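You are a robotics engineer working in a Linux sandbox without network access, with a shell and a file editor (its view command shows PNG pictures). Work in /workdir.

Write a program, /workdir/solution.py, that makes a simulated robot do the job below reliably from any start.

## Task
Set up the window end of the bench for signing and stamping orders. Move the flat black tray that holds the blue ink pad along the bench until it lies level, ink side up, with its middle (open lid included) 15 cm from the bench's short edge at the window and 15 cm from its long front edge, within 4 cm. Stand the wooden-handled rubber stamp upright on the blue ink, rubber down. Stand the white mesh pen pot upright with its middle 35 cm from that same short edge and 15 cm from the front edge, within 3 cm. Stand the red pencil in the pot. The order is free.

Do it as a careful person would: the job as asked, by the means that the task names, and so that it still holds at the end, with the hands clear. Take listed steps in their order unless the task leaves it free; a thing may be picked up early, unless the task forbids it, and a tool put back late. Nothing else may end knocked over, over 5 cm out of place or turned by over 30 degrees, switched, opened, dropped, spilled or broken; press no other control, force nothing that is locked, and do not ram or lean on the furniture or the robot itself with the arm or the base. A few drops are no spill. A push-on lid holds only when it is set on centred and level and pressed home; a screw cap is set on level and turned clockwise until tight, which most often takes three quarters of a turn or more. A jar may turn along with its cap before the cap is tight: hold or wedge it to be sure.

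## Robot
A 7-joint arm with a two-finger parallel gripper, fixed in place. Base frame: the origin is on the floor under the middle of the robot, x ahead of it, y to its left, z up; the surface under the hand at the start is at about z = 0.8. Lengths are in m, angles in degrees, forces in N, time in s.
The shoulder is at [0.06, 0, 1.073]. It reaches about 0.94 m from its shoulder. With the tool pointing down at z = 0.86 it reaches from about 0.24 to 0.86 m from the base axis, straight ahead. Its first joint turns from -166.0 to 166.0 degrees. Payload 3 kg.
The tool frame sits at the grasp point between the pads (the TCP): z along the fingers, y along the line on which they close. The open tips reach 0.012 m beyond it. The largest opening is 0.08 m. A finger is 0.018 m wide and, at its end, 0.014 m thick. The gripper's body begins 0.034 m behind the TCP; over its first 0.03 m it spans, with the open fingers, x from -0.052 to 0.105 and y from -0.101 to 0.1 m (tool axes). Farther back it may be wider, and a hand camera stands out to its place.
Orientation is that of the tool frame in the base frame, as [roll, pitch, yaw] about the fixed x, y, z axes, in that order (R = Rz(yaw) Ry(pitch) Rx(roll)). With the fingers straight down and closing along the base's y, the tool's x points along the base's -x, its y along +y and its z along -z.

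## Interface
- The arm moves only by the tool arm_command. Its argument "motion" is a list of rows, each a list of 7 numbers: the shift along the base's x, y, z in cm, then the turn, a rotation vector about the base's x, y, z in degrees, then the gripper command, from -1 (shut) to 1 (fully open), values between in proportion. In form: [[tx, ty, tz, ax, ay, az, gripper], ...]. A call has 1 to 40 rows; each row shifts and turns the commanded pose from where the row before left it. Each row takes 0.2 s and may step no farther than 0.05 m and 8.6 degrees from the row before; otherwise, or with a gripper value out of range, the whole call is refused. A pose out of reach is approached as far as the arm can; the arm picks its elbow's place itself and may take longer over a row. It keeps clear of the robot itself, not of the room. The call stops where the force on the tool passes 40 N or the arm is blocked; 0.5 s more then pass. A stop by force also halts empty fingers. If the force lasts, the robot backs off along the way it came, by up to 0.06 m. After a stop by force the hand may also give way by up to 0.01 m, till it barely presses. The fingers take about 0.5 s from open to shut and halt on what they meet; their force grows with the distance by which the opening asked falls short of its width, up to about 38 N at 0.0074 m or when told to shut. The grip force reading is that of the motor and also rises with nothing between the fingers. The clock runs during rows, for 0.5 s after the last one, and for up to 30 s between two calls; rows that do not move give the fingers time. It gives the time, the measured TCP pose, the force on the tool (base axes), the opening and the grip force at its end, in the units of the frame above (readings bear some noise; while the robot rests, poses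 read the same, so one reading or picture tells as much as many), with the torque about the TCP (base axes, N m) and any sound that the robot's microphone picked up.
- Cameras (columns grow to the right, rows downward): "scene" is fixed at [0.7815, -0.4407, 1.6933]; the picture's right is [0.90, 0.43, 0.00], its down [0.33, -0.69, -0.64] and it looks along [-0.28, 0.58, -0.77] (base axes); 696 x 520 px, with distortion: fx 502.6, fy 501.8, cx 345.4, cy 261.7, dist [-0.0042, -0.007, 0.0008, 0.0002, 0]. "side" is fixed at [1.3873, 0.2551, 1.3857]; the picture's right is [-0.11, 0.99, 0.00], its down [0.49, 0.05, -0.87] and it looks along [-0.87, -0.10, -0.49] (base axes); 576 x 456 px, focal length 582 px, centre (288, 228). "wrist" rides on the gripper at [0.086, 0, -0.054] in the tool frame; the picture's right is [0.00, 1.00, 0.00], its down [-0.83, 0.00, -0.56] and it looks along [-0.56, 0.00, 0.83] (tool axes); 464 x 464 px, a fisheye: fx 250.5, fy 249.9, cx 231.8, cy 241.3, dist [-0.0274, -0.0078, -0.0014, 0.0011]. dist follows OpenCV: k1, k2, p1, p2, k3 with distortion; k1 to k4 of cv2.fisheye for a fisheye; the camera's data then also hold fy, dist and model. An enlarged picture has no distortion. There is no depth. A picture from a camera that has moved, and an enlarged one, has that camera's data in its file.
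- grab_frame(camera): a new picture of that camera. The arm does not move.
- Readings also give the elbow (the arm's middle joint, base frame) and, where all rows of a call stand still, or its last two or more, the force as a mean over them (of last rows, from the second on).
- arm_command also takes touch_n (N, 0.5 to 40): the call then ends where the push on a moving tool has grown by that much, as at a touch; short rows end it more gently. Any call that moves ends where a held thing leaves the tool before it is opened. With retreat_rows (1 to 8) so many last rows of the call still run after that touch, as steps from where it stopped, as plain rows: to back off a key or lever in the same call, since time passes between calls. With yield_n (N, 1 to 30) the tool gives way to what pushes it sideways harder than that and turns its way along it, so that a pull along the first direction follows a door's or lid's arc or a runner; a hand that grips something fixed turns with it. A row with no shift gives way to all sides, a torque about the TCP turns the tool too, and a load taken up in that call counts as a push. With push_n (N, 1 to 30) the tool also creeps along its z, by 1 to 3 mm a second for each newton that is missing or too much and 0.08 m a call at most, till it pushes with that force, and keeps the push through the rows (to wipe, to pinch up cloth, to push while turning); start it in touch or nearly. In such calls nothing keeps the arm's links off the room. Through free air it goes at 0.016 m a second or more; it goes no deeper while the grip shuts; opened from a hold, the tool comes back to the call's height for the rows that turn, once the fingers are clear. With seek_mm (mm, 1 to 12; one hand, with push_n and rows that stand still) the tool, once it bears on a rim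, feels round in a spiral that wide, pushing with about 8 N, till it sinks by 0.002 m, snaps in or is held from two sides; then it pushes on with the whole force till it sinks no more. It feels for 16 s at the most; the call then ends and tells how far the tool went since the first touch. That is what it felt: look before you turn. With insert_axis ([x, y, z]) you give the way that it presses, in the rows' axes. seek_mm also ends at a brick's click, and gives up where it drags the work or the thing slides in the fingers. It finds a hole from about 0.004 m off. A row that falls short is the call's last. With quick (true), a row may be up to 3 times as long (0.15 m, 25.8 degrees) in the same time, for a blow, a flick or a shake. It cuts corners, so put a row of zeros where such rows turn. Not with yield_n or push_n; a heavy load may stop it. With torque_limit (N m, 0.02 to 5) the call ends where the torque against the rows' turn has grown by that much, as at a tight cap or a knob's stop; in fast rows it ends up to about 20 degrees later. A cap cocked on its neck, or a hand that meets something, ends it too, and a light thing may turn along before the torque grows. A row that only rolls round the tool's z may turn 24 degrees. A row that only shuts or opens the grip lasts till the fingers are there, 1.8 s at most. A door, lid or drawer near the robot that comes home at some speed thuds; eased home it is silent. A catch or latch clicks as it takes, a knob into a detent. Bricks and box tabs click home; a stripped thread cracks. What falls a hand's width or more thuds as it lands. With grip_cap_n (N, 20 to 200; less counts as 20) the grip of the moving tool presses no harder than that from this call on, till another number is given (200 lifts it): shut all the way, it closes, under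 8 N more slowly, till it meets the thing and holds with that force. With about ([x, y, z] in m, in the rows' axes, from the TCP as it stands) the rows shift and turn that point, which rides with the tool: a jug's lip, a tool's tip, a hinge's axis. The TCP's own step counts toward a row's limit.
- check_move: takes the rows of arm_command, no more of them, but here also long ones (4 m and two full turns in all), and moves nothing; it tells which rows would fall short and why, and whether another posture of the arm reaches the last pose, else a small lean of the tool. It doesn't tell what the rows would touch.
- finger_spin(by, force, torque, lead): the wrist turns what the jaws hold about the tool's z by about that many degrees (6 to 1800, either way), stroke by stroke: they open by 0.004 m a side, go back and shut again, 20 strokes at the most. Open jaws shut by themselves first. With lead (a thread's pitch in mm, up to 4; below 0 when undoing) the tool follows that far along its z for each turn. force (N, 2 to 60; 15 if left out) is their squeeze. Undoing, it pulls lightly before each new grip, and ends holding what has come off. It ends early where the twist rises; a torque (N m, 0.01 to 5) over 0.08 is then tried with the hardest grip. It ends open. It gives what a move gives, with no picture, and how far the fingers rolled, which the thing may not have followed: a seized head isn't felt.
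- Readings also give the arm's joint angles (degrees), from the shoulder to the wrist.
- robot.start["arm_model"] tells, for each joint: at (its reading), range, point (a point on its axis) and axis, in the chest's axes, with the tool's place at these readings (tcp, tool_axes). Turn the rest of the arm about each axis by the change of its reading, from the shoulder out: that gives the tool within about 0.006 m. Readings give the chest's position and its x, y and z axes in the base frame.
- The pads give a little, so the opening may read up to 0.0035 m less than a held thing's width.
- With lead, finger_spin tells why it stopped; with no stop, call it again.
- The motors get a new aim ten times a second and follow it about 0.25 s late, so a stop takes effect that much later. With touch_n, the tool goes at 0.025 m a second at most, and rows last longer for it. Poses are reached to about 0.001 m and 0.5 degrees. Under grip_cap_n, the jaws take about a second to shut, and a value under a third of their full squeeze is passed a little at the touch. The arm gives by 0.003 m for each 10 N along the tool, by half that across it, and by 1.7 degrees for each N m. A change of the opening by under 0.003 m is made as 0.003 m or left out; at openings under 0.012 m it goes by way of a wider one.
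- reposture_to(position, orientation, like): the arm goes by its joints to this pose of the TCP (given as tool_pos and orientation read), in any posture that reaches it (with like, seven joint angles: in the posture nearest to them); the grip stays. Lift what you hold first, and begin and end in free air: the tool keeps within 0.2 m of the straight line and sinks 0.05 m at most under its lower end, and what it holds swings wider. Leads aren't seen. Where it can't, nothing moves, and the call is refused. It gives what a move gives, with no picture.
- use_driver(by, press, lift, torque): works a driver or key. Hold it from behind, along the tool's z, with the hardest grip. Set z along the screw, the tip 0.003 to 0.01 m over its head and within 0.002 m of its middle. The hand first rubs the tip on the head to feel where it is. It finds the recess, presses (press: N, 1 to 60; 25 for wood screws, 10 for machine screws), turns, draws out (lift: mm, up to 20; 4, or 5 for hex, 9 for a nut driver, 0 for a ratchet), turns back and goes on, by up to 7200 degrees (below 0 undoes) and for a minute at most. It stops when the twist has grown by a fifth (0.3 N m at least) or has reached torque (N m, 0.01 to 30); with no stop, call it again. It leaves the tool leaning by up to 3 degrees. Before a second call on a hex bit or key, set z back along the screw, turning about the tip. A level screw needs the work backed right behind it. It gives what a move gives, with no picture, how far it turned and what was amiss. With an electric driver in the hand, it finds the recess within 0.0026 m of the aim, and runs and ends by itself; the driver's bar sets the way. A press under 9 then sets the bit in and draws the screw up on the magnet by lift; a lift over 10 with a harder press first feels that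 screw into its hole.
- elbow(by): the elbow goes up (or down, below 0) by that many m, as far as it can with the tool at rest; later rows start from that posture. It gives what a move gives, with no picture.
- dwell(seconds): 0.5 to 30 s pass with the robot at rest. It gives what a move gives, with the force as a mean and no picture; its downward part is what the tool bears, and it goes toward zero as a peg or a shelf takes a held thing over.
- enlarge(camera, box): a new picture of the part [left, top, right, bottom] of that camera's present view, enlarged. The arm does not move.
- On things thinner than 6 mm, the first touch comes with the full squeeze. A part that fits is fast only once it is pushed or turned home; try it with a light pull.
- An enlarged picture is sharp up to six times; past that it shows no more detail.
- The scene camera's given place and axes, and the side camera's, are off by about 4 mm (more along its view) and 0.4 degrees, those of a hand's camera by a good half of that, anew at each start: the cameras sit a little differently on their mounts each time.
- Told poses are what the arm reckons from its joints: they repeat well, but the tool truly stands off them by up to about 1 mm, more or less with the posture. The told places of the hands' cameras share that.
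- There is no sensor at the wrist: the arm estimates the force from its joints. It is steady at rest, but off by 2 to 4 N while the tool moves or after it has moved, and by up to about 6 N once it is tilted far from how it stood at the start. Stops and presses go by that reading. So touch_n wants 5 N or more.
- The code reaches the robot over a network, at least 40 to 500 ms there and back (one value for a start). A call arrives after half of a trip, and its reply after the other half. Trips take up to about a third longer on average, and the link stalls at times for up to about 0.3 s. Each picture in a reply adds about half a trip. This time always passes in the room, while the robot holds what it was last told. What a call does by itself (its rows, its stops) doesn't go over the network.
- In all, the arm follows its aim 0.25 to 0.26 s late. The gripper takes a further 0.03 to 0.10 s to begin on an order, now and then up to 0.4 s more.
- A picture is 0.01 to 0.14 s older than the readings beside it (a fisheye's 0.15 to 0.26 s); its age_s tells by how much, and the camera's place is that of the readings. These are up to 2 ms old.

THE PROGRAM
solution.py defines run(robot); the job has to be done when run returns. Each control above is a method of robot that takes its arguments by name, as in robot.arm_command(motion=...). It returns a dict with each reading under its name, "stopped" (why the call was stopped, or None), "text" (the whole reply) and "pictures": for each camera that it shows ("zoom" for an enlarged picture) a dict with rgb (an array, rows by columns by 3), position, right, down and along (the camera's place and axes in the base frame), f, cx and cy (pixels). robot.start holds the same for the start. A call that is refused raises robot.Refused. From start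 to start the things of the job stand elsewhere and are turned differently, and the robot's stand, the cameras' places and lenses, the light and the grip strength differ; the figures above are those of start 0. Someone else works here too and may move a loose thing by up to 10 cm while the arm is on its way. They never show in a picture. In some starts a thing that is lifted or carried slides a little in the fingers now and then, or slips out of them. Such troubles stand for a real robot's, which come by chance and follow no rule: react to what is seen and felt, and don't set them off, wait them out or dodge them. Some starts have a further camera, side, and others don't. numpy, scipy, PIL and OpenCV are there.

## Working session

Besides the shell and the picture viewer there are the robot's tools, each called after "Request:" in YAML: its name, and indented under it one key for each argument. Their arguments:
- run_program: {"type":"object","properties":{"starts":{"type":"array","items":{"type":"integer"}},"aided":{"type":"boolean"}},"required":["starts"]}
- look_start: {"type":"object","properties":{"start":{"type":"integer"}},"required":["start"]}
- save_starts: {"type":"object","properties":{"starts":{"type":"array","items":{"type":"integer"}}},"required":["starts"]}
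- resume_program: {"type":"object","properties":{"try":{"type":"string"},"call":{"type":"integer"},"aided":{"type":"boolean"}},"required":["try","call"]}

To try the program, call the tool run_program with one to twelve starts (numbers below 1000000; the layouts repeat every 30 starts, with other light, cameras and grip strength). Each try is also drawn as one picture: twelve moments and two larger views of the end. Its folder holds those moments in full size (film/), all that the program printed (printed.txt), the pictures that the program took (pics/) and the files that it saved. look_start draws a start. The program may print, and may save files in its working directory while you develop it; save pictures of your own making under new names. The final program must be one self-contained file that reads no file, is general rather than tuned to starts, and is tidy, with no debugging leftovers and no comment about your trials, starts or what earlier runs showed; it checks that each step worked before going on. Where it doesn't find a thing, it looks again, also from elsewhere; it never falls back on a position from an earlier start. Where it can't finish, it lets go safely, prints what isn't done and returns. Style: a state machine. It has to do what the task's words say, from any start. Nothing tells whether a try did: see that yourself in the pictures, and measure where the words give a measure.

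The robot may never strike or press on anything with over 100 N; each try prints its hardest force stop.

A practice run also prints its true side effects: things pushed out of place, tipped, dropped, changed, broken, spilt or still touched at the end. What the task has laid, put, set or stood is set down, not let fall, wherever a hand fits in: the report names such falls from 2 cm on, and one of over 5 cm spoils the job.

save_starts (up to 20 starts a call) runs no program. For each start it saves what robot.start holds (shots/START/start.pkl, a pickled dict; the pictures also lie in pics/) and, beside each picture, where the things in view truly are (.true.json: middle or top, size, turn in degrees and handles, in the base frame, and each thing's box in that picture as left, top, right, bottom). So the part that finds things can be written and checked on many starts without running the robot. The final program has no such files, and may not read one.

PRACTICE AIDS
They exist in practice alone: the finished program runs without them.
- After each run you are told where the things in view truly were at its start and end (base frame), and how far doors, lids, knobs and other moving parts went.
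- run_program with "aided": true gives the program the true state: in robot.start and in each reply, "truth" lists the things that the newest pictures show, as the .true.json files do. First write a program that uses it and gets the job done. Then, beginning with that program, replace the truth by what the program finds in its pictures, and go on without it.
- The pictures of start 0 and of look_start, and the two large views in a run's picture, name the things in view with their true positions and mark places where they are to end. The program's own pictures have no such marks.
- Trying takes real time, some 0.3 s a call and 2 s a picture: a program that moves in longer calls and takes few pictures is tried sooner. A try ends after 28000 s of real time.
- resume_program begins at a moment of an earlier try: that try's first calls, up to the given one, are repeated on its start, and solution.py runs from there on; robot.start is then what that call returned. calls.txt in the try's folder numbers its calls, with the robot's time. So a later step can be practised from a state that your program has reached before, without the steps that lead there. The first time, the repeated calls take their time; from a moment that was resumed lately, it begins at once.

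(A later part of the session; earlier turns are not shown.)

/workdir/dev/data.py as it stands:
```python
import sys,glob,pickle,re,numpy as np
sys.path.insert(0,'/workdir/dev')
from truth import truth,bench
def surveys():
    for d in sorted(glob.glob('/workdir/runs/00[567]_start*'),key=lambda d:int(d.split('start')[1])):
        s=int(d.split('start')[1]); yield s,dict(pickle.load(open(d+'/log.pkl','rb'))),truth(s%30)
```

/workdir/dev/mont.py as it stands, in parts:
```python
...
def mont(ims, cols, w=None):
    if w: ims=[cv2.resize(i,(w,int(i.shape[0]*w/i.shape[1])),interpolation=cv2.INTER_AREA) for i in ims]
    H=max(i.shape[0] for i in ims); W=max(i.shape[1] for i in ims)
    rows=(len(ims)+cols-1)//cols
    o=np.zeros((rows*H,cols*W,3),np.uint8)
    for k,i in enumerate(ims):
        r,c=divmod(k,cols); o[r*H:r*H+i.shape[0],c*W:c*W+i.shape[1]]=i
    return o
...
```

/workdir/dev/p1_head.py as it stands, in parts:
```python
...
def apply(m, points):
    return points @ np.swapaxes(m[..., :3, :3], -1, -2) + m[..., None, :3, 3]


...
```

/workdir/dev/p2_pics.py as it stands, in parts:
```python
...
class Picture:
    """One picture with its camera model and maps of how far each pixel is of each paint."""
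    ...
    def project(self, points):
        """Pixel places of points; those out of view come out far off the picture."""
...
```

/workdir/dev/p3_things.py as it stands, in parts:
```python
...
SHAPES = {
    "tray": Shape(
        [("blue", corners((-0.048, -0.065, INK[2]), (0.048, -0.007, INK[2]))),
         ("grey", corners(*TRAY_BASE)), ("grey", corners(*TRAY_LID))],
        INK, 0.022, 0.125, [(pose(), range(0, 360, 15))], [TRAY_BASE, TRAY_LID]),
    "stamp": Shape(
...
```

```bash
cd /workdir/dev; cat p7_job.py; cat debug.py
```

```text
# ---------------------------------------------------------------- the job

TRAY_SPOT, POT_SPOT = (0.15, 0.15), (0.35, 0.15)       # from the window end and the front edge
TASKS = {
    "tray": "the ink tray is not at its place",
    "stamp": "the stamp is not standing on the ink",
    "pot": "the pen pot is not standing at its place",
    "pencil": "the pencil is not standing in the pot",
}
SUPPORT = {"stamp": "tray", "pencil": "pot"}
TRAVEL_Z = BENCH_Z + 0.21
# Views: along the bench, across it, height, and the camera's side of the hand (0 is along).
SURVEY = [(0.25, 0.24, 0.28, 180), (0.5, 0.29, 0.27, 180), (0.78, 0.28, 0.27, 170),
          (0.9, 0.1, 0.28, 235)]
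SEARCH = [(along, across, 0.3, side) for across, side in ((0.18, 270), (0.1, 200))
          for along in (0.25, 0.5, 0.75, 1.05)]
MOST_TRIES, MOST_STEPS = 9, 400


class Job:
    """The state machine: each state is a method that returns the next one, or None at the end."""

    def __init__(self, robot):
        self.robot, self.arm = robot, Arm(robot)
        self.bench = self.planner = None
        self.range = {}                 # how far off the camera was when a thing was measured
        self.tries = Counter()
        self.name = self.goals = self.plan = None
        self.holding = self.checked = False

    def run(self):
        state = self.find_bench
        for _ in range(MOST_STEPS):
            try:
                state = state()
            except (Setback, self.robot.Refused) as trouble:
                print(f"{state.__name__} ({self.name}): {trouble}")
                self.tries[self.name] += 1
                state = self.recover if self.bench else self.finish
            if state is None:
                return
        self.let_go()
        self.finish()

    # ---- moving the empty hand

    def within_reach(self, point, most=0.73):
        out = (point - self.arm.chain.shoulder) * [1, 1, 0]
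        return point + unit(out) * (np.clip(np.linalg.norm(out), 0.38, most) - np.linalg.norm(out))

    def aloft(self, tool):
        """The upright pose at travelling height that belongs to a pose."""
        point = np.append(tool[:2, 3], max(tool[2, 3], TRAVEL_Z))
        return fingers_down(self.within_reach(point, 0.77), heading(tool[:3, 1]) + 90)

    def travel(self, end):
        arm = self.arm
        if np.abs(arm.tool - end)[:3, :3].max() < 0.3 and np.abs(arm.tool - end)[:3, 3].max() < 0.04:
            return arm.move(end)
        if arm.tool[2, 3] < TRAVEL_Z - 0.005:
            arm.move(self.aloft(arm.tool))
        arm.centre_elbow()
        arm.swing_to(self.aloft(end))
        arm.centre_elbow()
        if np.abs(arm.tool - end).max() > 0.01:
            arm.move(end)

    def view(self, point, camera_heading=None):
        """Goes to a point, by default with the camera toward the robot, and takes a picture."""
        point = self.within_reach(point)
        if camera_heading is None:
            camera_heading = heading(self.arm.chain.shoulder - point)
        self.travel(fingers_down(point, camera_heading))
        return self.arm.picture()

    def view_bench(self, along, across, height, side):
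        direction = self.bench.frame[:3, :3] @ pose(z=side)[:3, 0]
        return self.view(self.bench.at(along, across, height), heading(direction))

    # ---- seeing

    def sight(self, picture, name, near, radius):
        """The best fit of a thing near a place, in any way that it may rest."""
        things, rests = self.bench.things, SHAPES[name].rests
        found = sightings(picture, name, near, radius, rests)
        support = things.get(SUPPORT.get(name))
        if support is not None and np.linalg.norm(support[:2, 3] - near[:2]) < radius + 0.05:
            if name == "pencil":
                found.append(sight_pencil_in_pot(picture, support))
            else:
                on_ink = sightings(picture, name, anchor_of("tray", support), 0.06, rests,
                                   BENCH_Z + INK[2], 2)
                found = ([s for s in found if not over_ink_half(support, s.pose[:3, 3])]
                         + [s for s in on_ink if over_ink_half(support, s.pose[:3, 3])])
        found = [s for s in found if self.bench.local(s.pose[:3, 3])[:2].min() > -0.01]
        return max(found, key=lambda s: s.score, default=Sighting(0, None))

    def update(self, picture, name):
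        """Measures a thing anew if the picture shows it; tells whether it did."""
        known = self.bench.things.get(name)
        if known is None:
            found = self.sight(picture, name, picture.origin, 0.45)
        else:
            anchor = anchor_of(name, known)
            if np.linalg.norm(anchor - picture.origin) > 0.55:
                return False
            found = settle(Closeup(picture, SHAPES[name], anchor), known, name != "pot")
            if found.score < SURE + 0.1:
                found = max(found, self.sight(picture, name, anchor, 0.16), key=lambda s: s.score)
        if found.score < SURE:
            return False
        distance = np.linalg.norm(anchor_of(name, found.pose) - picture.origin)
        if (known is None or distance < max(self.range[name], 0.3)
                or moved(name, known, found.pose) > 0.025):
            self.bench.note(name, found.pose)
            self.range[name] = distance
        return True

    def study(self, picture, names=tuple(TASKS)):
        """Takes a picture into the map; gives the names of the things that it shows."""
        self.bench.carve(picture)
        return [name for name in names if self.update(picture, name)]

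    # ---- what is left to do

    def in_place(self, name):
        things = self.bench.things
        if name not in things or SUPPORT.get(name, name) not in things:
            return False
        thing = things[name]
        if name in ("tray", "pot"):
            spot, slack = (TRAY_SPOT, 0.022) if name == "tray" else (POT_SPOT, 0.016)
            return np.linalg.norm(self.bench.local(thing[:3, 3])[:2] - spot) < slack
        on_support = np.linalg.inv(things[SUPPORT[name]]) @ thing
        if name == "pencil":
            return abs(thing[2, 0]) > 0.7 and np.linalg.norm(on_support[:2, 3]) < POT_RADIUS
        foot = apply(on_support, corners(*STAMP_BLOCK))[:, :2] - INK[:2]
        return tilt(thing) < 5 and (np.abs(foot) < (0.045, 0.026)).all()

    def goals_for(self, name):
        bench, lift = self.bench, HANDLING[name].lift * UP
        if name in ("tray", "pot"):
            spot = bench.at(*(TRAY_SPOT if name == "tray" else POT_SPOT))
            return [Goal(pose(spot, z=yaw), lift, 0) for yaw in range(0, 360, 15)]
        support = bench.things[SUPPORT[name]]
        if name == "stamp":
            return [Goal(support @ pose(INK, z=yaw), lift - INK[2] * UP, 0) for yaw in (0, 180)]
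        goals = []
        for azimuth, lean, end in itertools.product(range(0, 360, 20), (14, 24), (1, -1)):
            thing = pencil_in_pot(support, azimuth, lean, end, 0.046 * np.tan(np.radians(lean)))
            goals.append(Goal(thing, -end * thing[:3, 0] * 0.125, lean / 150))
        return goals

    def parking_for(self, name, keep_clear=None):
        """Goals on free wood near a thing, away from the points to keep clear."""
        bench, here = self.bench, self.bench.things[name]
        spots = level_grid(bench.frame, np.arange(0.2, 0.95, 0.03), np.arange(0.06, 0.3, 0.03))
        spots = spots.reshape(-1, 3)
        cost = np.linalg.norm(spots - here[:3, 3], axis=1) / 2 + crowding(
            bench.room(spots + 0.005 * UP, (name,)) - SHAPES[name].size + 0.01)
        cost += crowding(bench.room(spots + 0.12 * UP, (name,)) - 0.05)
        cost += ramp(np.linalg.norm((spots - self.arm.chain.shoulder)[:, :2], axis=1), 0.7, 0.85)
        if keep_clear is not None:
            apart = spatial.cKDTree(keep_clear[:, :2]).query(spots[:, :2])[0]
            cost += 3 * crowding(apart - SHAPES[name].size + 0.015)
        goals = []
        for i in np.argsort(cost)[:6]:
            for yaw in range(0, 360, 45):
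                thing = pose(spots[i], z=heading(here[:3, 0]) + yaw) @ SHAPES[name].rests[0][0]
                goals.append(Goal(thing, HANDLING[name].lift * UP, cost[i]))
        return goals

    # ---- states

    def find_bench(self):
        """Finds the front edge below the things, and then the corner at the window."""
        arm = self.arm
        pictures = [arm.as_picture(arm.reading, camera) for camera in arm.reading["pictures"]]
        arm.open_to(OPEN)
        height = max(arm.tool[2, 3], BENCH_Z + 0.33)
        arm.move(shifted(arm.tool, (height - arm.tool[2, 3]) * UP))
        place, front = np.array([0.55, 0, BENCH_Z]), None
        for aside in (0, -15, 15, -30):
            seen = [s for picture in pictures
                    for s in sightings(picture, "tray", place, 0.6, SHAPES["tray"].rests, count=3)]
            best = max(seen, key=lambda s: s.score, default=None)
            if best and best.score > SURE + 0.1:
                place = best.pose[:3, 3]
            above = self.within_reach(np.append(place[:2], height), 0.6)
            pictures.append(self.view(pose(z=aside)[:3, :3] @ above))
            front = find_front_edge(pictures, place) if aside else None
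            if front is not None:
                break
        if front is None:
            raise Setback("the bench's front edge was not found")
        toward_robot = heading(-front[:3, 1])
        near = []
        for across, up in ((0.14, 0.34), (0.08, 0.27), (0.2, 0.3)):
            near.append(self.view(apply(front, np.array([[0, across, up]]))[0], toward_robot))
            corner = find_corner(near, front) if len(near) > 1 else None
            if corner is not None:
                break
        if corner is None:
            raise Setback("the bench's corner was not found")
        near.append(self.view(apply(corner, np.array([[0.2, 0.14, 0.3]]))[0], toward_robot))
        self.bench = Bench(refine_corner(near, corner), (TRAY_SPOT, POT_SPOT))
        self.planner = Planner(self.bench, arm.chain)
        for picture in pictures + near:
            if picture.on_hand:
                self.study(picture)
        return self.survey

    def survey(self):
        for view in SURVEY:
            self.study(self.view_bench(*view))
        return self.choose

    def choose(self):
        """Takes up the first thing that is not in place."""
        for name in TASKS:
            if self.in_place(name) or self.tries[name] >= MOST_TRIES:
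                continue
            if name not in SUPPORT or SUPPORT[name] in self.bench.things:
                self.name, self.checked = name, False
                return self.inspect if name in self.bench.things else self.search
        return self.finish if self.checked else self.check

    def search(self):
        """Looks for a missing thing where a fixed camera suggests, and then all along the bench."""
        name, middle = self.name, self.bench.at(0.6, 0.2)
        self.view_bench(*SEARCH[0])
        hint = self.sight(self.arm.picture("scene"), name, middle, 0.65)
        if hint.score > SURE - 0.1 and name in self.study(self.view(hint.pose[:3, 3] + 0.25 * UP)):
            return self.choose
        for view in SEARCH:
            if name in self.study(self.view_bench(*view)):
                return self.choose
        self.tries[name] += MOST_TRIES // 3
        raise Setback("not found")

    def inspect(self):
        """Measures the chosen thing from straight above."""
        point = np.append(self.bench.things[self.name][:2, 3], TRAVEL_Z + 0.01)
        for turn in (0, 70):
            camera_heading = heading(self.arm.chain.shoulder - point) + turn
            if self.name in self.study(self.view(point, camera_heading)):
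                return self.choose if self.in_place(self.name) else self.make_plan
        del self.bench.things[self.name]
        raise Setback("it is no longer where it was")

    def make_plan(self):
        """Plans the chosen thing's move, or that of a thing in its way."""
        name, things, planner = self.name, self.bench.things, self.planner
        self.goals = lambda: self.goals_for(name)
        self.plan = plan = planner.pick(name, self.goals())
        riders = [n for n in things if n == "stamp" and name == "tray"
                  and self.bench.distance_to(name, things[n][:3, 3]) < 0.005]
        if plan and plan.room > ROOMY and not riders:
            return self.approach
        for other in riders or [n for n in things if n != name and not self.in_place(n)]:
            free = planner.pick(name, self.goals(), (other,))
            if free and (riders or plan is None or free.room > plan.room + 0.004):
                lane = np.concatenate([apply(free.route, HAND_POINTS), apply(
                    free.route @ np.linalg.inv(free.grasp.hold),
                    box_points(SHAPES[name].boxes, 0.02))], axis=1)
                if self.plan_parking(other, lane[lane[..., 2] < BENCH_Z + 0.12]):
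                    return self.approach
        if plan is None or plan.room < ROOMY / 2:
            if self.plan_parking(name, None, plan.room + 0.004 if plan else TIGHT):
                return self.approach
        if plan is None or plan.room < TIGHT:
            self.study(self.view_bench(*SEARCH[self.tries[name] % len(SEARCH)]))
            raise Setback("there is no room to take it")
        return self.approach

    def plan_parking(self, name, keep_clear, least_room=TIGHT):
        goals = self.parking_for(name, keep_clear)
        plan = self.planner.pick(name, goals)
        if plan is None or plan.room < least_room or self.tries[name] >= MOST_TRIES:
            return False
        self.name, self.plan, self.goals = name, plan, lambda: goals
        return True

    def approach(self):
        """Comes down on the thing in two stages, looking each time whether it is still there."""
        name, arm, things = self.name, self.arm, self.bench.things
        planned = things[name]
        self.travel(backed(planned @ self.plan.grasp.pick, HOVER))
        arm.open_to(HANDLING[name].opening)
        for stand_off in (HOVER, NEAR):
            if stand_off == NEAR:
                arm.move(backed(things[name] @ self.plan.grasp.pick, NEAR), step=0.02)
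            if name not in self.study(arm.picture()):
                raise Setback("it is not under the hand")
            if moved(name, planned, things[name]) > 0.015:
                raise Setback("it has moved")
            things[name] = aligned(name, things[name], planned)
        return self.grasp

    def grasp(self):
        name, arm, handling = self.name, self.arm, HANDLING[self.name]
        target = self.bench.things[name] @ self.plan.grasp.pick
        arm.move(backed(target, NEAR - 0.01))
        arm.feel_to(shifted(target, -0.005 * UP * handling.felt))
        if arm.tool[2, 3] > target[2, 3] + 0.007:
            raise Setback("the fingers met something on the way down")
        if handling.felt:
            arm.move(shifted(arm.tool, 0.001 * UP))
        arm.open_to(0)
        if not handling.held[0] < arm.gap < handling.held[1]:
            raise Setback("the fingers did not get hold of it")
        self.holding = True
        self.tries[name] += 1
        arm.move(shifted(arm.tool, (self.plan.route[0, 2, 3] - target[2, 3]).clip(0, 0.05) * UP),
                 step=0.015)
        self.level_route()
        return self.carry

    def level_route(self):
        """Keeps the tray's route at the height at which the fingers felt its lid."""
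        if self.name == "tray":
            self.plan.route[:, 2, 3] = self.arm.tool[2, 3]

    def carry(self):
        """Checks the hold and the way ahead, and goes one leg of the route."""
        name, arm, plan = self.name, self.arm, self.plan
        picture, before = arm.picture(), dict(self.bench.things)
        if arm.gap < HANDLING[name].held[0]:
            raise Setback("it has slipped out of the fingers")
        expected = arm.tool @ np.linalg.inv(plan.grasp.hold)
        held = sight_held(picture, name, arm.tool, expected)
        slid = held.score > SURE and moved(name, expected, held.pose) > SLIDE[name]
        self.bench.things[name] = held.pose if slid else expected
        self.study(picture, [n for n in before if n != name])
        others = max([moved(n, before[n], self.bench.things[n]) for n in before if n != name],
                     default=0)
        if slid or others > 0.008:
            grasp = plan.grasp._replace(hold=np.linalg.inv(self.bench.things[name]) @ arm.tool)
            plan = self.planner.carry(name, arm.tool, grasp, self.goals())
            if plan is None or plan.room < min(ROOMY / 2, self.plan.room - 0.003):
                raise Setback("the way is no longer clear")
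            self.plan = plan
            self.level_route()
        elif len(plan.route) == 0:
            return self.place
        leg = plan.route[:8 if len(plan.route) > 11 else None]
        arm.follow(np.concatenate([line(arm.tool, leg[0], step=0.02), leg[1:]]))
        self.plan = plan._replace(route=plan.route[len(leg):])
        return self.carry

    def place(self):
        """Lets the thing down until it is felt to stand, and sees where it has come to rest."""
        name, arm, goal = self.name, self.arm, self.plan.goal
        if name != "tray":
            target = goal.pose @ self.plan.grasp.hold
            if np.linalg.norm(goal.approach) > 0.1:
                arm.feel_to(shifted(target, goal.approach / 2))
            left = arm.feel_to(shifted(target, -0.012 * unit(goal.approach)))
            if left > 0.04:
                arm.move(shifted(target, goal.approach), step=0.02)
                raise Setback("it met something on the way down")
        self.bench.things[name] = arm.tool @ np.linalg.inv(self.plan.grasp.hold)
        self.release()
        return self.review

    def release(self):
        arm = self.arm
        self.holding = False
        arm.open_to(arm.gap + 0.028)
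        arm.move(backed(arm.tool, HOVER), step=0.02)

    def review(self):
        """Measures the thing that the hand has just left."""
        near = self.bench.things.pop(self.name)[:3, 3]
        self.arm.open_to(OPEN)
        for look in range(3):
            picture = self.arm.picture() if look == 0 else self.view(
                np.append(near[:2], TRAVEL_Z + 0.02), heading(-near) + 70 * (look - 1))
            self.study(picture, list(self.bench.things))
            found = self.sight(picture, self.name, near, 0.12 + 0.1 * look)
            if found.score > SURE:
                self.bench.note(self.name, found.pose)
                self.range[self.name] = np.linalg.norm(found.pose[:3, 3] - picture.origin)
                break
        return self.choose

    def recover(self):
        """Frees the hand after a setback."""
        was_holding = self.holding
        self.let_go()
        return self.review if was_holding else self.choose

    def let_go(self):
        """Sets down whatever is still held, opens the fingers and lifts the hand clear."""
        arm = self.arm
        if self.holding:
            self.holding = False
            self.bench.things[self.name] = arm.tool @ np.linalg.inv(self.plan.grasp.hold)
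            if arm.gap > HANDLING[self.name].held[0] and self.name != "tray":
                self.set_down_here()
        if arm.tool[2, 3] < TRAVEL_Z - 0.005:
            if arm.grip < -0.9:
                arm.open_to(HANDLING[self.name].opening)
            arm.move(backed(arm.tool, np.clip(BENCH_Z + 0.15 - arm.tool[2, 3], 0.01, HOVER)), step=0.02)
        arm.open_to(OPEN)

    def set_down_here(self):
        name, arm = self.name, self.arm
        plan = self.planner.carry(name, arm.tool, self.plan.grasp, self.parking_for(name))
        if plan and plan.room > TIGHT:
            arm.follow(np.concatenate([line(arm.tool, plan.route[0], step=0.02), plan.route[1:]]))
        for _ in range(3):
            if arm.feel_to(shifted(arm.tool, -0.1 * UP)) > 0.004:
                break
        self.bench.things[name] = arm.tool @ np.linalg.inv(self.plan.grasp.hold)

    def check(self):
        """Looks the finished end of the bench over with the hand clear of everything."""
        self.name, seen = None, set()
        for view in ((0.27, 0.16, 0.26, 270), (0.3, 0.15, 0.26, 190)):
            seen.update(self.study(self.view_bench(*view)))
        for name in TASKS:
            if self.in_place(name) and name not in seen:
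                del self.bench.things[name]
                self.tries[name] += 1
        self.checked = True
        return self.choose

    def finish(self):
        left = [text for name, text in TASKS.items() if not (self.bench and self.in_place(name))]
        print("Not done: " + "; ".join(left) + "." if left else "Done.")


def run(robot):
    Job(robot).run()


import pickle as _pk, time as _tm
_NM={'tray':'ink pad','stamp':'rubber stamp','pot':'pen pot','pencil':'pencil'}
_LOG=[]; _J={}
class _Robot:
    def __init__(s,r): s.r=r; s.start=r.start; s.Refused=r.Refused; s.n=0; s.truth={}; s.keep(r.start,'start')
    def keep(s,x,name):
        for t in x.get('truth',[]) or []:
            if 'centre' in t: s.truth[t['name']]=dict(t,n=s.n)
        if x.get('pictures'):
            j=_J.get('job')
            _LOG.append(dict(n=s.n,state=_J.get('state'),name=j and j.name,truth=x.get('truth'),tool=j and j.arm.tool,gap=j and j.arm.gap,cams={c:{k:v for k,v in p.items() if k!='rgb'} for c,p in x['pictures'].items()},
               things=j and j.bench and dict(j.bench.things),frame=j and j.bench and j.bench.frame,grasp=j and j.plan and j.plan.grasp.hold))
    def __getattr__(s,k):
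        f=getattr(s.r,k)
        def g(**a):
            s.n+=1; x=f(**a); s.keep(x,k)
            if k=='reposture_to' or x.get('stopped') and 'touch_n' not in a: print('    ',s.n,k,x.get('stopped'),x['joint angles'])
            if x.get('text') and 'sound' in x['text'].lower(): print('    ',s.n,[l for l in x['text'].split('\n') if 'sound' in l.lower()])
            return x
        return g
def _err(name,p):
    r=_J['robot']; t=r.truth.get(_NM[name])
    if not t or t['n']!=r.n: return ''
    c=apply(p,np.array([[0,0,dict(tray=.008,stamp=.039,pot=.049,pencil=0)[name]]]))[0]
    return f" err {np.round((c-t['centre'])*1000).astype(int).tolist()} tilt {t['tilt']}"
def _wrap():
    fe=globals()['find_edge']
    def f(*a):
        r=fe(*a); print(f'   edge {r[0]:.3f} n{len(a[0])}'); return r
    globals()['find_edge']=f
    sh=globals()['sight_held']
    def g(pic,name,tool,thing):
        r=sh(pic,name,tool,thing); print(f'   held {r.score:.2f} moved {moved(name,thing,r.pose)*1000:.0f} gap {_J["job"].arm.gap:.4f} fit{_err(name,r.pose)} nominal{_err(name,thing)}'); return r
    globals()['sight_held']=g
    nt=Bench.note
    def h(s,name,p):
        old=s.things.get(name); nt(s,name,p)
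        if old is None or moved(name,old,p)>0.008: print(f'   {name} at {s.local(p[:3,3]).round(3).tolist()} tilt {tilt(p):.0f}{_err(name,p)}')
    Bench.note=h
    ft=Arm.feel_to
    def k(s,e):
        r=ft(s,e); print(f'   feel left {r*1000:.1f} z {s.tool[2,3]:.4f} f {s.reading["wrist_force"]}'); return r
    Arm.feel_to=k
    import functools
    for n in 'find_bench survey choose search inspect make_plan approach grasp carry place review recover check finish'.split():
        def w(fn):
            @functools.wraps(fn)
            def m(s):
                _J['state']=fn.__name__; t=_tm.process_time()
                if fn.__name__ not in('choose','carry'): print(f"{_J['robot'].n} {fn.__name__} {s.name} t={s.arm.reading['t']:.0f} j={np.round(s.arm.reading['joint angles']).astype(int).tolist()}")
                r=fn(s)
                if fn.__name__=='make_plan': p=s.plan; print(f'   plan {s.name} cost {p.cost:.2f} room {p.room*1000:.0f} to {s.bench.local(p.goal.pose[:3,3]).round(2).tolist()} tilt {hand_tilt(s.bench.things[s.name]@p.grasp.pick):.0f}/{hand_tilt(p.goal.pose@p.grasp.hold):.0f} n {len(p.route)} cpu {_tm.process_time()-t:.1f}')
                return r
            return m
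        setattr(Job,n,w(getattr(Job,n)))
def run(robot):
    if 'job' not in _J: _wrap()
    _LOG.clear(); _J.clear(); r=_J['robot']=_Robot(robot); j=_J['job']=Job(r)
    try: j.run()
    finally:
        _pk.dump(dict(log=_LOG,frame=j.bench and j.bench.frame,things=j.bench and j.bench.things,free=j.bench and np.packbits(j.bench.free)),open('log.pkl','wb'))
        print('END t',j.arm.reading['t'],'tries',dict(j.tries),'cpu',round(_tm.process_time()))
```

```bash
cd /workdir; ls runs; cat runs/009_start0/printed.txt | cut -c1-200; ls runs/009_start0 runs/009_start0/film; cat dev/lib.py dev/mont.py dev/showlog.py
```

```text
002_start0
003_start0
004_start0
005_start4
006_start0
006_start1
006_start10
006_start11
006_start12
006_start2
006_start3
006_start5
006_start6
006_start7
006_start8
006_start9
007_start13
007_start14
007_start15
007_start16
007_start17
007_start18
007_start19
007_start34
007_start41
007_start47
007_start62
007_start68
008_start0
009_start0
0 find_bench None t=0 j=[71, -9, 0, 122, 0, 66, 71]
     4 reposture_to None [24.9, -14.9, 0.4, 126.2, 0.2, 68.8, -0.2]
   edge 0.170 n5
   edge 0.054 n2
   edge 0.010 n2
     17 reposture_to None [65.6, -6.1, 2.9, 121.3, 0.0, 64.6, 23.5]
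   edge 0.093 n3
   edge 0.197 n3
   tray at [0.549, 0.105, 0.0] tilt 0 err [-1, -2, 0] tilt 0
   stamp at [0.392, 0.104, 0.0] tilt 0 err [0, -2, 0] tilt 0
   pot at [0.697, 0.215, 0.0] tilt 0 err [3, -2, 0] tilt 0
   pencil at [0.972, 0.133, 0.004] tilt 0 err [5, -3, 0] tilt 0
19 survey None t=28 j=[66, -6, 3, 121, 0, 65, 24]
31 inspect tray t=48 j=[9, 20, -14, 91, 6, 69, -16]
34 make_plan tray t=53 j=[26, -10, 2, 138, 0, 52, 0]
   plan stamp cost 0.30 room 20 to [0.83, 0.06, 0.0] tilt 0/0 n 19 cpu 2.2
34 approach stamp t=53 j=[26, -10, 2, 138, 0, 52, 0]
42 grasp stamp t=67 j=[47, 0, 0, 147, 0, 34, -94]
   feel left 0.7 z 0.8555 f [-1.1, -1.0, 2.8]
   held 0.63 moved 21 gap 0.0311 fit err [-7, 6, -13] tilt 1 nominal err [1, -1, 0] tilt 1
   held 0.67 moved 9 gap 0.0311 fit err [-11, 9, -17] tilt 5 nominal err [-8, 7, -12] tilt 5
carry (stamp): it has slipped out of the fingers
54 recover stamp t=87 j=[24, 15, -21, 123, 19, 54, -151]
57 review stamp t=91 j=[24, 13, -21, 120, 17, 60, -149]
67 inspect tray t=108 j=[26, -3, -17, 129, -1, 55, -68]
70 make_plan tray t=112 j=[36, -10, -8, 138, -2, 52, 1]
   plan tray cost 0.22 room 25 to [0.15, 0.15, 0.0] tilt 0/0 n 18 cpu 0.1
70 approach tray t=112 j=[36, -10, -8, 138, -2, 52, 1]
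   tray at [0.455, 0.08, 0.0] tilt 0 err [2, 0, 0] tilt 0
approach (tray): it has moved
78 recover tray t=124 j=[33, 9, -14, 143, 4, 28, -53]
80 inspect tray t=128 j=[33, -3, -15, 142, -1, 41, -49]
84 make_plan tray t=132 j=[40, -18, -1, 146, -1, 52, 0]
   plan tray cost 0.15 room 38 to [0.15, 0.15, 0.0] tilt 0/0 n 14 cpu 0.1
84 approach tray t=132 j=[40, -18, -1, 146, -1, 52, 0]
92 grasp tray t=143 j=[39, 2, -10, 153, 1, 26, -38]
   feel left 4.8 z 0.8167 f [0.6, -0.2, 3.0]
   held 0.32 moved 3 gap 0.0021 fit err [2, 1, 1] tilt 0 nominal err [0, 2, 1] tilt 0
   held 0.27 moved 3 gap 0.0021 fit err [2, 1, 0] tilt 0 nominal err [1, 2, 0] tilt 0
   held 0.33 moved 4 gap 0.0021 fit err [2, 0, 1] tilt 0 nominal err [0, 2, 1] tilt 0
105 place tray t=163 j=[66, 20, 1, 136, 0, 24, 8]
107 review tray t=166 j=[66, 5, 2, 136, 0, 39, 8]
   tray at [0.154, 0.148, 0.0] tilt 0 err [2, -2, 0] tilt 0
110 search stamp t=169 j=[65, 5, 2, 136, 0, 39, 8]
     124 reposture_to None [11.4, 12.0, 0.1, 98.6, 0.5, 69.7, -33.7]
     131 reposture_to None [66.4, -14.9, -1.5, 130.6, -0.4, 64.3, 90.3]
     138 reposture_to None [42.9, 0.3, -35.8, 114.0, 0.1, 65.8, 32.2]
     141 reposture_to None [42.9, 0.3, -35.8, 114.0, 0.1, 65.8, 32.2]
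     143 reposture_to None [-10.0, 35.4, -0.9, 63.1, 0.4, 81.4, 14.3]
search (stamp): not found
145 recover stamp t=223 j=[-10, 35, -1, 63, 0, 81, 14]
146 search stamp t=225 j=[-10, 35, -1, 63, 0, 81, 14]
     148 reposture_to None [46.9, -1.9, 14.8, 116.2, 0.6, 66.0, 16.3]
search (stamp): not found
176 recover stamp t=273 j=[-2, 36, -14, 63, 8, 82, 10]
177 inspect pot t=275 j=[-2, 36, -14, 63, 8, 82, 10]
180 make_plan pot t=279 j=[20, 15, -3, 106, 1, 58, 0]
   plan pot cost 0.01 room 47 to [0.35, 0.15, 0.0] tilt 0/0 n 16 cpu 0.2
180 approach pot t=279 j=[20, 15, -3, 106, 1, 58, 0]
188 grasp pot t=290 j=[18, 18, 3, 116, -1, 46, -39]
   feel left 1.2 z 0.8843 f [0.0, -1.8, 1.2]
   held 0.54 moved 1 gap 0.0049 fit err [2, -2, 0] tilt 0 nominal err [1, -1, 1] tilt 0
   held 0.55 moved 1 gap 0.0049 fit err [2, -1, 0] tilt 1 nominal err [2, 0, 1] tilt 1
   held 0.53 moved 1 gap 0.0049 fit err [2, -1, 0] tilt 0 nominal err [2, -1, 1] tilt 0
200 place pot t=308 j=[38, 5, 18, 139, -3, 36, -1]
   feel left 12.4 z 0.8844 f [0.4, 0.0, 2.8]
203 review pot t=316 j=[37, -5, 19, 136, 2, 48, -5]
   pot at [0.351, 0.151, 0.0] tilt 0 err [3, 0, 0] tilt 0
206 inspect pencil t=318 j=[37, -5, 19, 136, 2, 48, -5]
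210 make_plan pencil t=325 j=[2, 37, -10, 74, 6, 70, -3]
   plan pencil cost 0.82 room 21 to [0.34, 0.14, 0.08] tilt 12/54 n 33 cpu 0.2
210 approach pencil t=325 j=[2, 37, -10, 74, 6, 70, -3]
218 grasp pencil t=340 j=[-15, 33, 11, 109, -15, 28, -165]
   feel left 5.5 z 0.8143 f [-1.6, 0.7, 3.1]
   held 0.74 moved 30 gap 0.0053 fit err [12, 0, -14] tilt 23 nominal err [2, 0, 2] tilt 23
   held 0.78 moved 12 gap 0.0053 fit err [20, 1, -19] tilt 21 nominal err [13, 1, -13] tilt 21
   held 0.80 moved 15 gap 0.0053 fit err [25, 3, -20] tilt 21 nominal err [12, 3, -13] tilt 21
     232 arm_command stopped in row 5: the held thing left the tool; the commanded pose is now the measured one [6.0, -1.1, 24.5, 149.8, -5.2, 26.6, -144.5]
carry (pencil): stopped in row 5: the held thing left the tool; the commanded pose is now the measured one
232 recover pencil t=363 j=[6, -1, 24, 150, -5, 27, -144]
235 review pencil t=367 j=[8, -9, 24, 149, 1, 34, -149]
   pencil at [0.58, 0.137, 0.004] tilt 0 err [3, 3, 0] tilt 18
238 inspect pencil t=370 j=[8, -9, 24, 149, 1, 34, -149]
     241 reposture_to None [22.4, -3.7, 2.7, 131.0, 0.3, 52.7, -0.2]
243 make_plan pencil t=381 j=[22, -4, 3, 131, 0, 53, 0]
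   plan pencil cost 0.99 room 21 to [0.34, 0.14, 0.08] tilt 12/54 n 40 cpu 0.1
243 approach pencil t=381 j=[22, -4, 3, 131, 0, 53, 0]
251 grasp pencil t=391 j=[22, 24, 0, 116, 6, 51, 17]
   feel left 5.0 z 0.8141 f [1.8, 0.4, 2.4]
   held 0.75 moved 39 gap 0.0053 fit err [-5, -1, -22] tilt 22 nominal err [1, 0, 1] tilt 22
   held 0.70 moved 9 gap 0.0053 fit err [-7, -9, -23] tilt 22 nominal err [-3, -4, -22] tilt 22
   held 0.76 moved 4 gap 0.0053 fit err [3, -6, -21] tilt 22 nominal err [2, -4, -22] tilt 22
   held 0.74 moved 10 gap 0.0053 fit err [5, -1, -22] tilt 26 nominal err [1, 1, -23] tilt 26
   held 0.72 moved 9 gap 0.0053 fit err [-10, 12, -22] tilt 61 nominal err [-9, 9, -15] tilt 61
   held 0.75 moved 6 gap 0.0053 fit err [-10, 12, -19] tilt 61 nominal err [-9, 10, -15] tilt 61
273 place pencil t=425 j=[16, -7, 29, 130, 51, 70, -120]
   feel left 0.6 z 1.0105 f [2.2, 1.2, -0.8]
   feel left 1.3 z 0.9432 f [0.6, -0.6, -0.5]
277 review pencil t=440 j=[9, 2, 22, 127, 42, 74, -130]
   pot at [0.363, 0.152, 0.0] tilt 0 err [1, 2, 0] tilt 0
   pencil at [0.347, 0.151, 0.074] tilt 53 err [1, 2, -1] tilt 70
280 check pencil t=443 j=[9, 2, 22, 127, 42, 73, -130]
     282 reposture_to None [56.6, -4.2, 3.9, 125.1, 0.5, 59.4, 15.4]
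287 inspect pot t=458 j=[50, -7, 7, 129, 1, 59, 92]
   pencil at [0.35, 0.148, 0.075] tilt 53 err [1, -1, 0] tilt 70
290 check pot t=464 j=[50, -6, 0, 134, 0, 52, 0]
296 inspect pot t=474 j=[54, -7, 3, 129, 1, 58, 92]
   pencil at [0.322, 0.186, 0.004] tilt 0 err [8, 46, -71] tilt 70
299 inspect pencil t=480 j=[53, -6, -3, 134, 0, 52, 0]
   pencil at [0.35, 0.148, 0.076] tilt 54 err [1, -2, 1] tilt 70
302 check pencil t=483 j=[55, 1, -1, 126, 0, 54, 0]
   pencil at [0.355, 0.144, 0.079] tilt 58 err [1, -8, 4] tilt 70
308 inspect pot t=493 j=[51, -7, 6, 129, 1, 58, 92]
   pencil at [0.35, 0.148, 0.074] tilt 53 err [1, -1, -1] tilt 70
311 check pot t=498 j=[56, -6, -6, 134, -1, 52, 1]
317 inspect pot t=508 j=[53, -7, 4, 129, 1, 58, 92]
   pencil at [0.322, 0.186, 0.004] tilt 0 err [8, 45, -71] tilt 70
320 inspect pencil t=514 j=[53, -6, -3, 134, 0, 52, 0]
   pencil at [0.35, 0.148, 0.076] tilt 54 err [1, -1, 1] tilt 70
323 check pencil t=518 j=[54, 0, 0, 126, 0, 54, 0]
329 inspect pot t=527 j=[50, -7, 7, 128, 1, 59, 92]
   pencil at [0.35, 0.148, 0.075] tilt 53 err [1, -1, 0] tilt 70
332 check pot t=533 j=[50, -6, 0, 134, 0, 53, 0]
338 inspect pot t=542 j=[47, -7, 10, 129, 2, 59, 92]
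   pencil at [0.322, 0.186, 0.004] tilt 0 err [8, 45, -71] tilt 70
341 inspect pencil t=548 j=[52, -6, -3, 134, 0, 52, 0]
   pencil at [0.35, 0.148, 0.076] tilt 54 err [1, -2, 1] tilt 70
344 check pencil t=552 j=[54, 1, 0, 126, 0, 54, 0]
350 finish None t=561 j=[50, -7, 7, 128, 1, 59, 92]
Not done: the stamp is not standing on the ink; the pencil is not standing in the pot.
END t 561.3 tries {'stamp': 10, 'tray': 2, 'pot': 1, 'pencil': 9} cpu 41
runs/009_start0:
calls.txt
film
film.png
log.pkl
pics
printed.txt
solution.py

runs/009_start0/film:
00_0s.png
01_22s.png
02_47s.png
03_87s.png
04_115s.png
05_145s.png
06_176s.png
07_223s.png
08_267s.png
09_370s.png
10_463s.png
11_562s.png
import glob,sys
sys.path.insert(0,'/workdir/dev')
for _f in sorted(glob.glob('/workdir/dev/p[0-9]_*.py')): exec(compile(open(_f).read(),_f,'exec'))
from data import *; from mont import mont
np.set_printoptions(precision=3,suppress=True,linewidth=200)
def tool_of(r):
    m=np.eye(4); m[:3,:3]=Rotation.from_euler('xyz',r['orientation'],degrees=True).as_matrix(); m[:3,3]=r['tool_pos']; return m
def wrist(r,tool=None,gap=0.08):
    p=r['pictures']['wrist']
    if tool is None:
        A=np.array([p['right'],p['down'],p['along']]); At=np.array([[0,1,0],[-.828,0,-.561],[-.561,0,.828]])
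        tool=np.eye(4); tool[:3,:3]=Rotation.from_matrix(A.T@At).as_matrix(); tool[:3,3]=p['position']-tool[:3,:3]@[0.0852,0,-0.0558]
    return Picture(p,tool,gap)
def true_bench(T):
    o,u,v,y=bench(T); return pose([*o,0.8],z=y)
import sys, pickle, numpy as np, cv2
def mont(ims, cols, w=None):
    if w: ims=[cv2.resize(i,(w,int(i.shape[0]*w/i.shape[1])),interpolation=cv2.INTER_AREA) for i in ims]
    H=max(i.shape[0] for i in ims); W=max(i.shape[1] for i in ims)
    rows=(len(ims)+cols-1)//cols
    o=np.zeros((rows*H,cols*W,3),np.uint8)
    for k,i in enumerate(ims):
        r,c=divmod(k,cols); o[r*H:r*H+i.shape[0],c*W:c*W+i.shape[1]]=i
    return o
if __name__=='__main__':
    cam=sys.argv[1]; ss=eval(sys.argv[2]); ims=[]
    for s in ss:
        d=pickle.load(open(f'shots/{s}/start.pkl','rb'))
        if cam not in d['pictures']: continue
        i=d['pictures'][cam]['rgb'][:,:,::-1].copy(); cv2.putText(i,str(s),(5,25),0,0.9,(0,255,255),2); ims.append(i)
    cv2.imwrite(sys.argv[3],mont(ims,int(sys.argv[4])))
import sys,pickle,cv2,numpy as np
sys.path.insert(0,'/workdir/dev')
from mont import mont
L=pickle.load(open(sys.argv[1],'rb')); ims=[]
sel=sys.argv[4].split(',') if len(sys.argv)>4 else None
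for n,r in L:
    if sel and n not in sel: continue
    for c,p in r['pictures'].items():
        i=p['rgb'][:,:,::-1].copy(); cv2.putText(i,n,(5,20),0,0.7,(0,255,255),2); ims.append(i)
cv2.imwrite(sys.argv[2],mont(ims,int(sys.argv[3])))
```

```bash
cd /workdir; sed -n 36,62p runs/009_start0/calls.txt | cut -c1-220; ls runs/009_start0/pics | head -60 | tr '\n' ' '; cat > dev/pics.py <<'E'
import sys,glob,cv2,os
sys.path.insert(0,'/workdir/dev')
from mont import mont
run=glob.glob(f'/workdir/runs/{sys.argv[1]}*')[0]; a,b=int(sys.argv[2]),int(sys.argv[3]); ims=[]
for f in sorted(glob.glob(run+'/pics/*.png')):
    n=int(os.path.basename(f).split('_')[0])
    if a<=n<=b:
        i=cv2.imread(f); cv2.putText(i,str(n),(5,22),0,0.8,(0,255,255),2); ims.append(i)
c=int(sys.argv[4]) if len(sys.argv)>4 else 4
cv2.imwrite('/workdir/m1.png',mont(ims,c,int(sys.argv[5]) if len(sys.argv)>5 else None)); print(len(ims))
E
python dev/pics.py 009 36 58 4
```

```text
36 61.1 s arm_command
37 62.4 s arm_command
38 63.7 s dwell
39 64.0 s grab_frame
40 66.1 s arm_command
41 67.4 s dwell
42 67.7 s grab_frame
43 69.1 s arm_command
44 72.8 s arm_command
45 74.5 s arm_command
46 76.0 s arm_command
47 77.3 s dwell
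48 77.6 s grab_frame
49 80.8 s arm_command
50 82.2 s dwell
51 82.5 s grab_frame
52 85.6 s arm_command
53 86.9 s dwell
54 87.2 s grab_frame
55 88.8 s arm_command
56 90.1 s arm_command
57 91.3 s arm_command
58 92.3 s arm_command
59 93.7 s dwell
60 94.0 s grab_frame
61 96.1 s arm_command
62 101.0 s arm_command
000_scene.json 000_scene.png 000_side.json 000_side.png 000_wrist.json 000_wrist.png 007_wrist.json 007_wrist.png 011_wrist.json 011_wrist.png 015_wrist.json 015_wrist.png 019_wrist.json 019_wrist.png 024_wrist.json 024_wrist.png 028_wrist.json 028_wrist.png 032_wrist.json 032_wrist.png 035_wrist.json 035_wrist.png 039_wrist.json 039_wrist.png 043_wrist.json 043_wrist.png 049_wrist.json 049_wrist.png 053_wrist.json 053_wrist.png 060_wrist.json 060_wrist.png 064_wrist.json 064_wrist.png 068_wrist.json 068_wrist.png 075_wrist.json 075_wrist.png 080_wrist.json 080_wrist.png 084_wrist.json 084_wrist.png 087_wrist.json 087_wrist.png 093_wrist.json 093_wrist.png 097_wrist.json 097_wrist.png 104_wrist.json 104_wrist.png 110_wrist.json 110_wrist.png 113_wrist.json 113_wrist.png 122_wrist.json 122_wrist.png 125_wrist.json 125_wrist.png 129_wrist.json 129_wrist.png 4
```

View /workdir/m1.png

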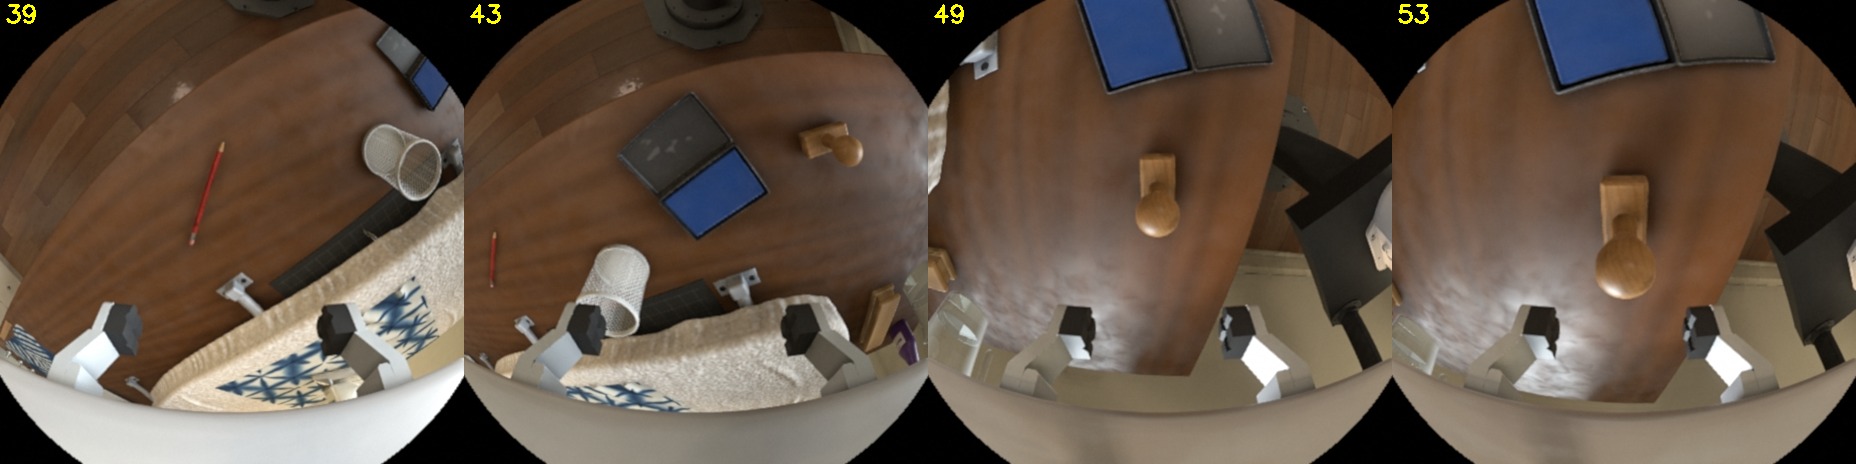

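```bash
cd /workdir; python dev/pics.py 009 60 80 5
```

```text
5
```

View /workdir/m1.png

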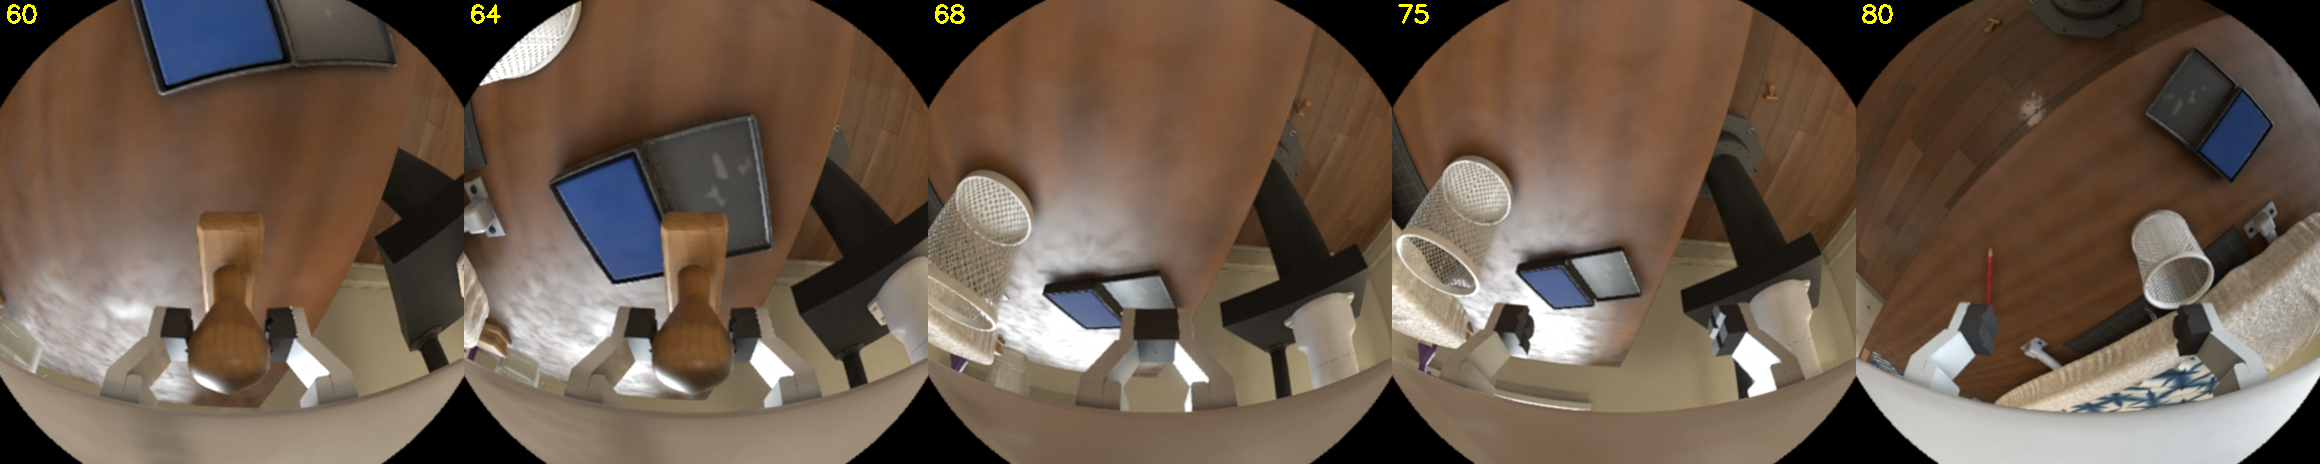

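```bash
cd /workdir; cat > dev/runlog.py <<'E'
from lib import *
import pickle,os,json
NM={'tray':'ink pad','stamp':'rubber stamp','pot':'pen pot','pencil':'pencil'}
def load(tag):
    run=sorted(glob.glob(f'/workdir/runs/{tag}*'))[0]
    D=pickle.load(open(run+'/log.pkl','rb')); files=sorted(glob.glob(run+'/pics/*.json'),key=lambda f:int(os.path.basename(f).split('_')[0]))
    metas=[(f,json.load(open(f))) for f in files]; out=[]; k=0
    for e in D['log']:
        for c,p in e['cams'].items():
            if e['n']==0: f=run+f'/pics/000_{c}.json'
            else:
                while not(metas[k][0].endswith(f'_{c}.json') and '/000_' not in metas[k][0]): k+=1
                f=metas[k][0]; k+=1
            out.append(dict(e,cam=c,data=p,file=f[:-5]+'.png'))
    return D,out
def pic(e):
    d=dict(e['data'],rgb=cv2.imread(e['file'])[:,:,::-1])
    return Picture(d,e['tool'],e['gap']) if e['cam']=='wrist' and e['tool'] is not None else Picture(d)
def truth(e,name):
    for t in e['truth'] or []:
        if t['name']==NM[name]: return t
def draw(e,things=None,crop=None):
    P=pic(e); im=cv2.imread(e['file']); S=2; im=cv2.resize(im,None,fx=S,fy=S,interpolation=cv2.INTER_CUBIC)
    for n,p in (things or []):
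        for paint,pts in SHAPES[n].parts:
            px=P.project(apply(p,pts)[None])[0]
            if (px>-50).all(): cv2.polylines(im,[cv2.convexHull(np.int32((px+.5)*S))],True,(0,255,0),1)
    cv2.putText(im,f"{e['n']} {e['state']} {e['name']}",(5,30),0,1,(0,255,255),2); return im
if __name__=='__main__':
    D,L=load(sys.argv[1]); a,b=int(sys.argv[2]),int(sys.argv[3])
    ims=[draw(e,list((e['things'] or {}).items()) if len(sys.argv)>6 else None) for e in L if a<=e['n']<=b]
    cv2.imwrite('/workdir/m1.png',mont(ims,int(sys.argv[4]),int(sys.argv[5]))); print(len(ims))
E
cd dev; python runlog.py 009 250 290 4 480
```

```text
11
```

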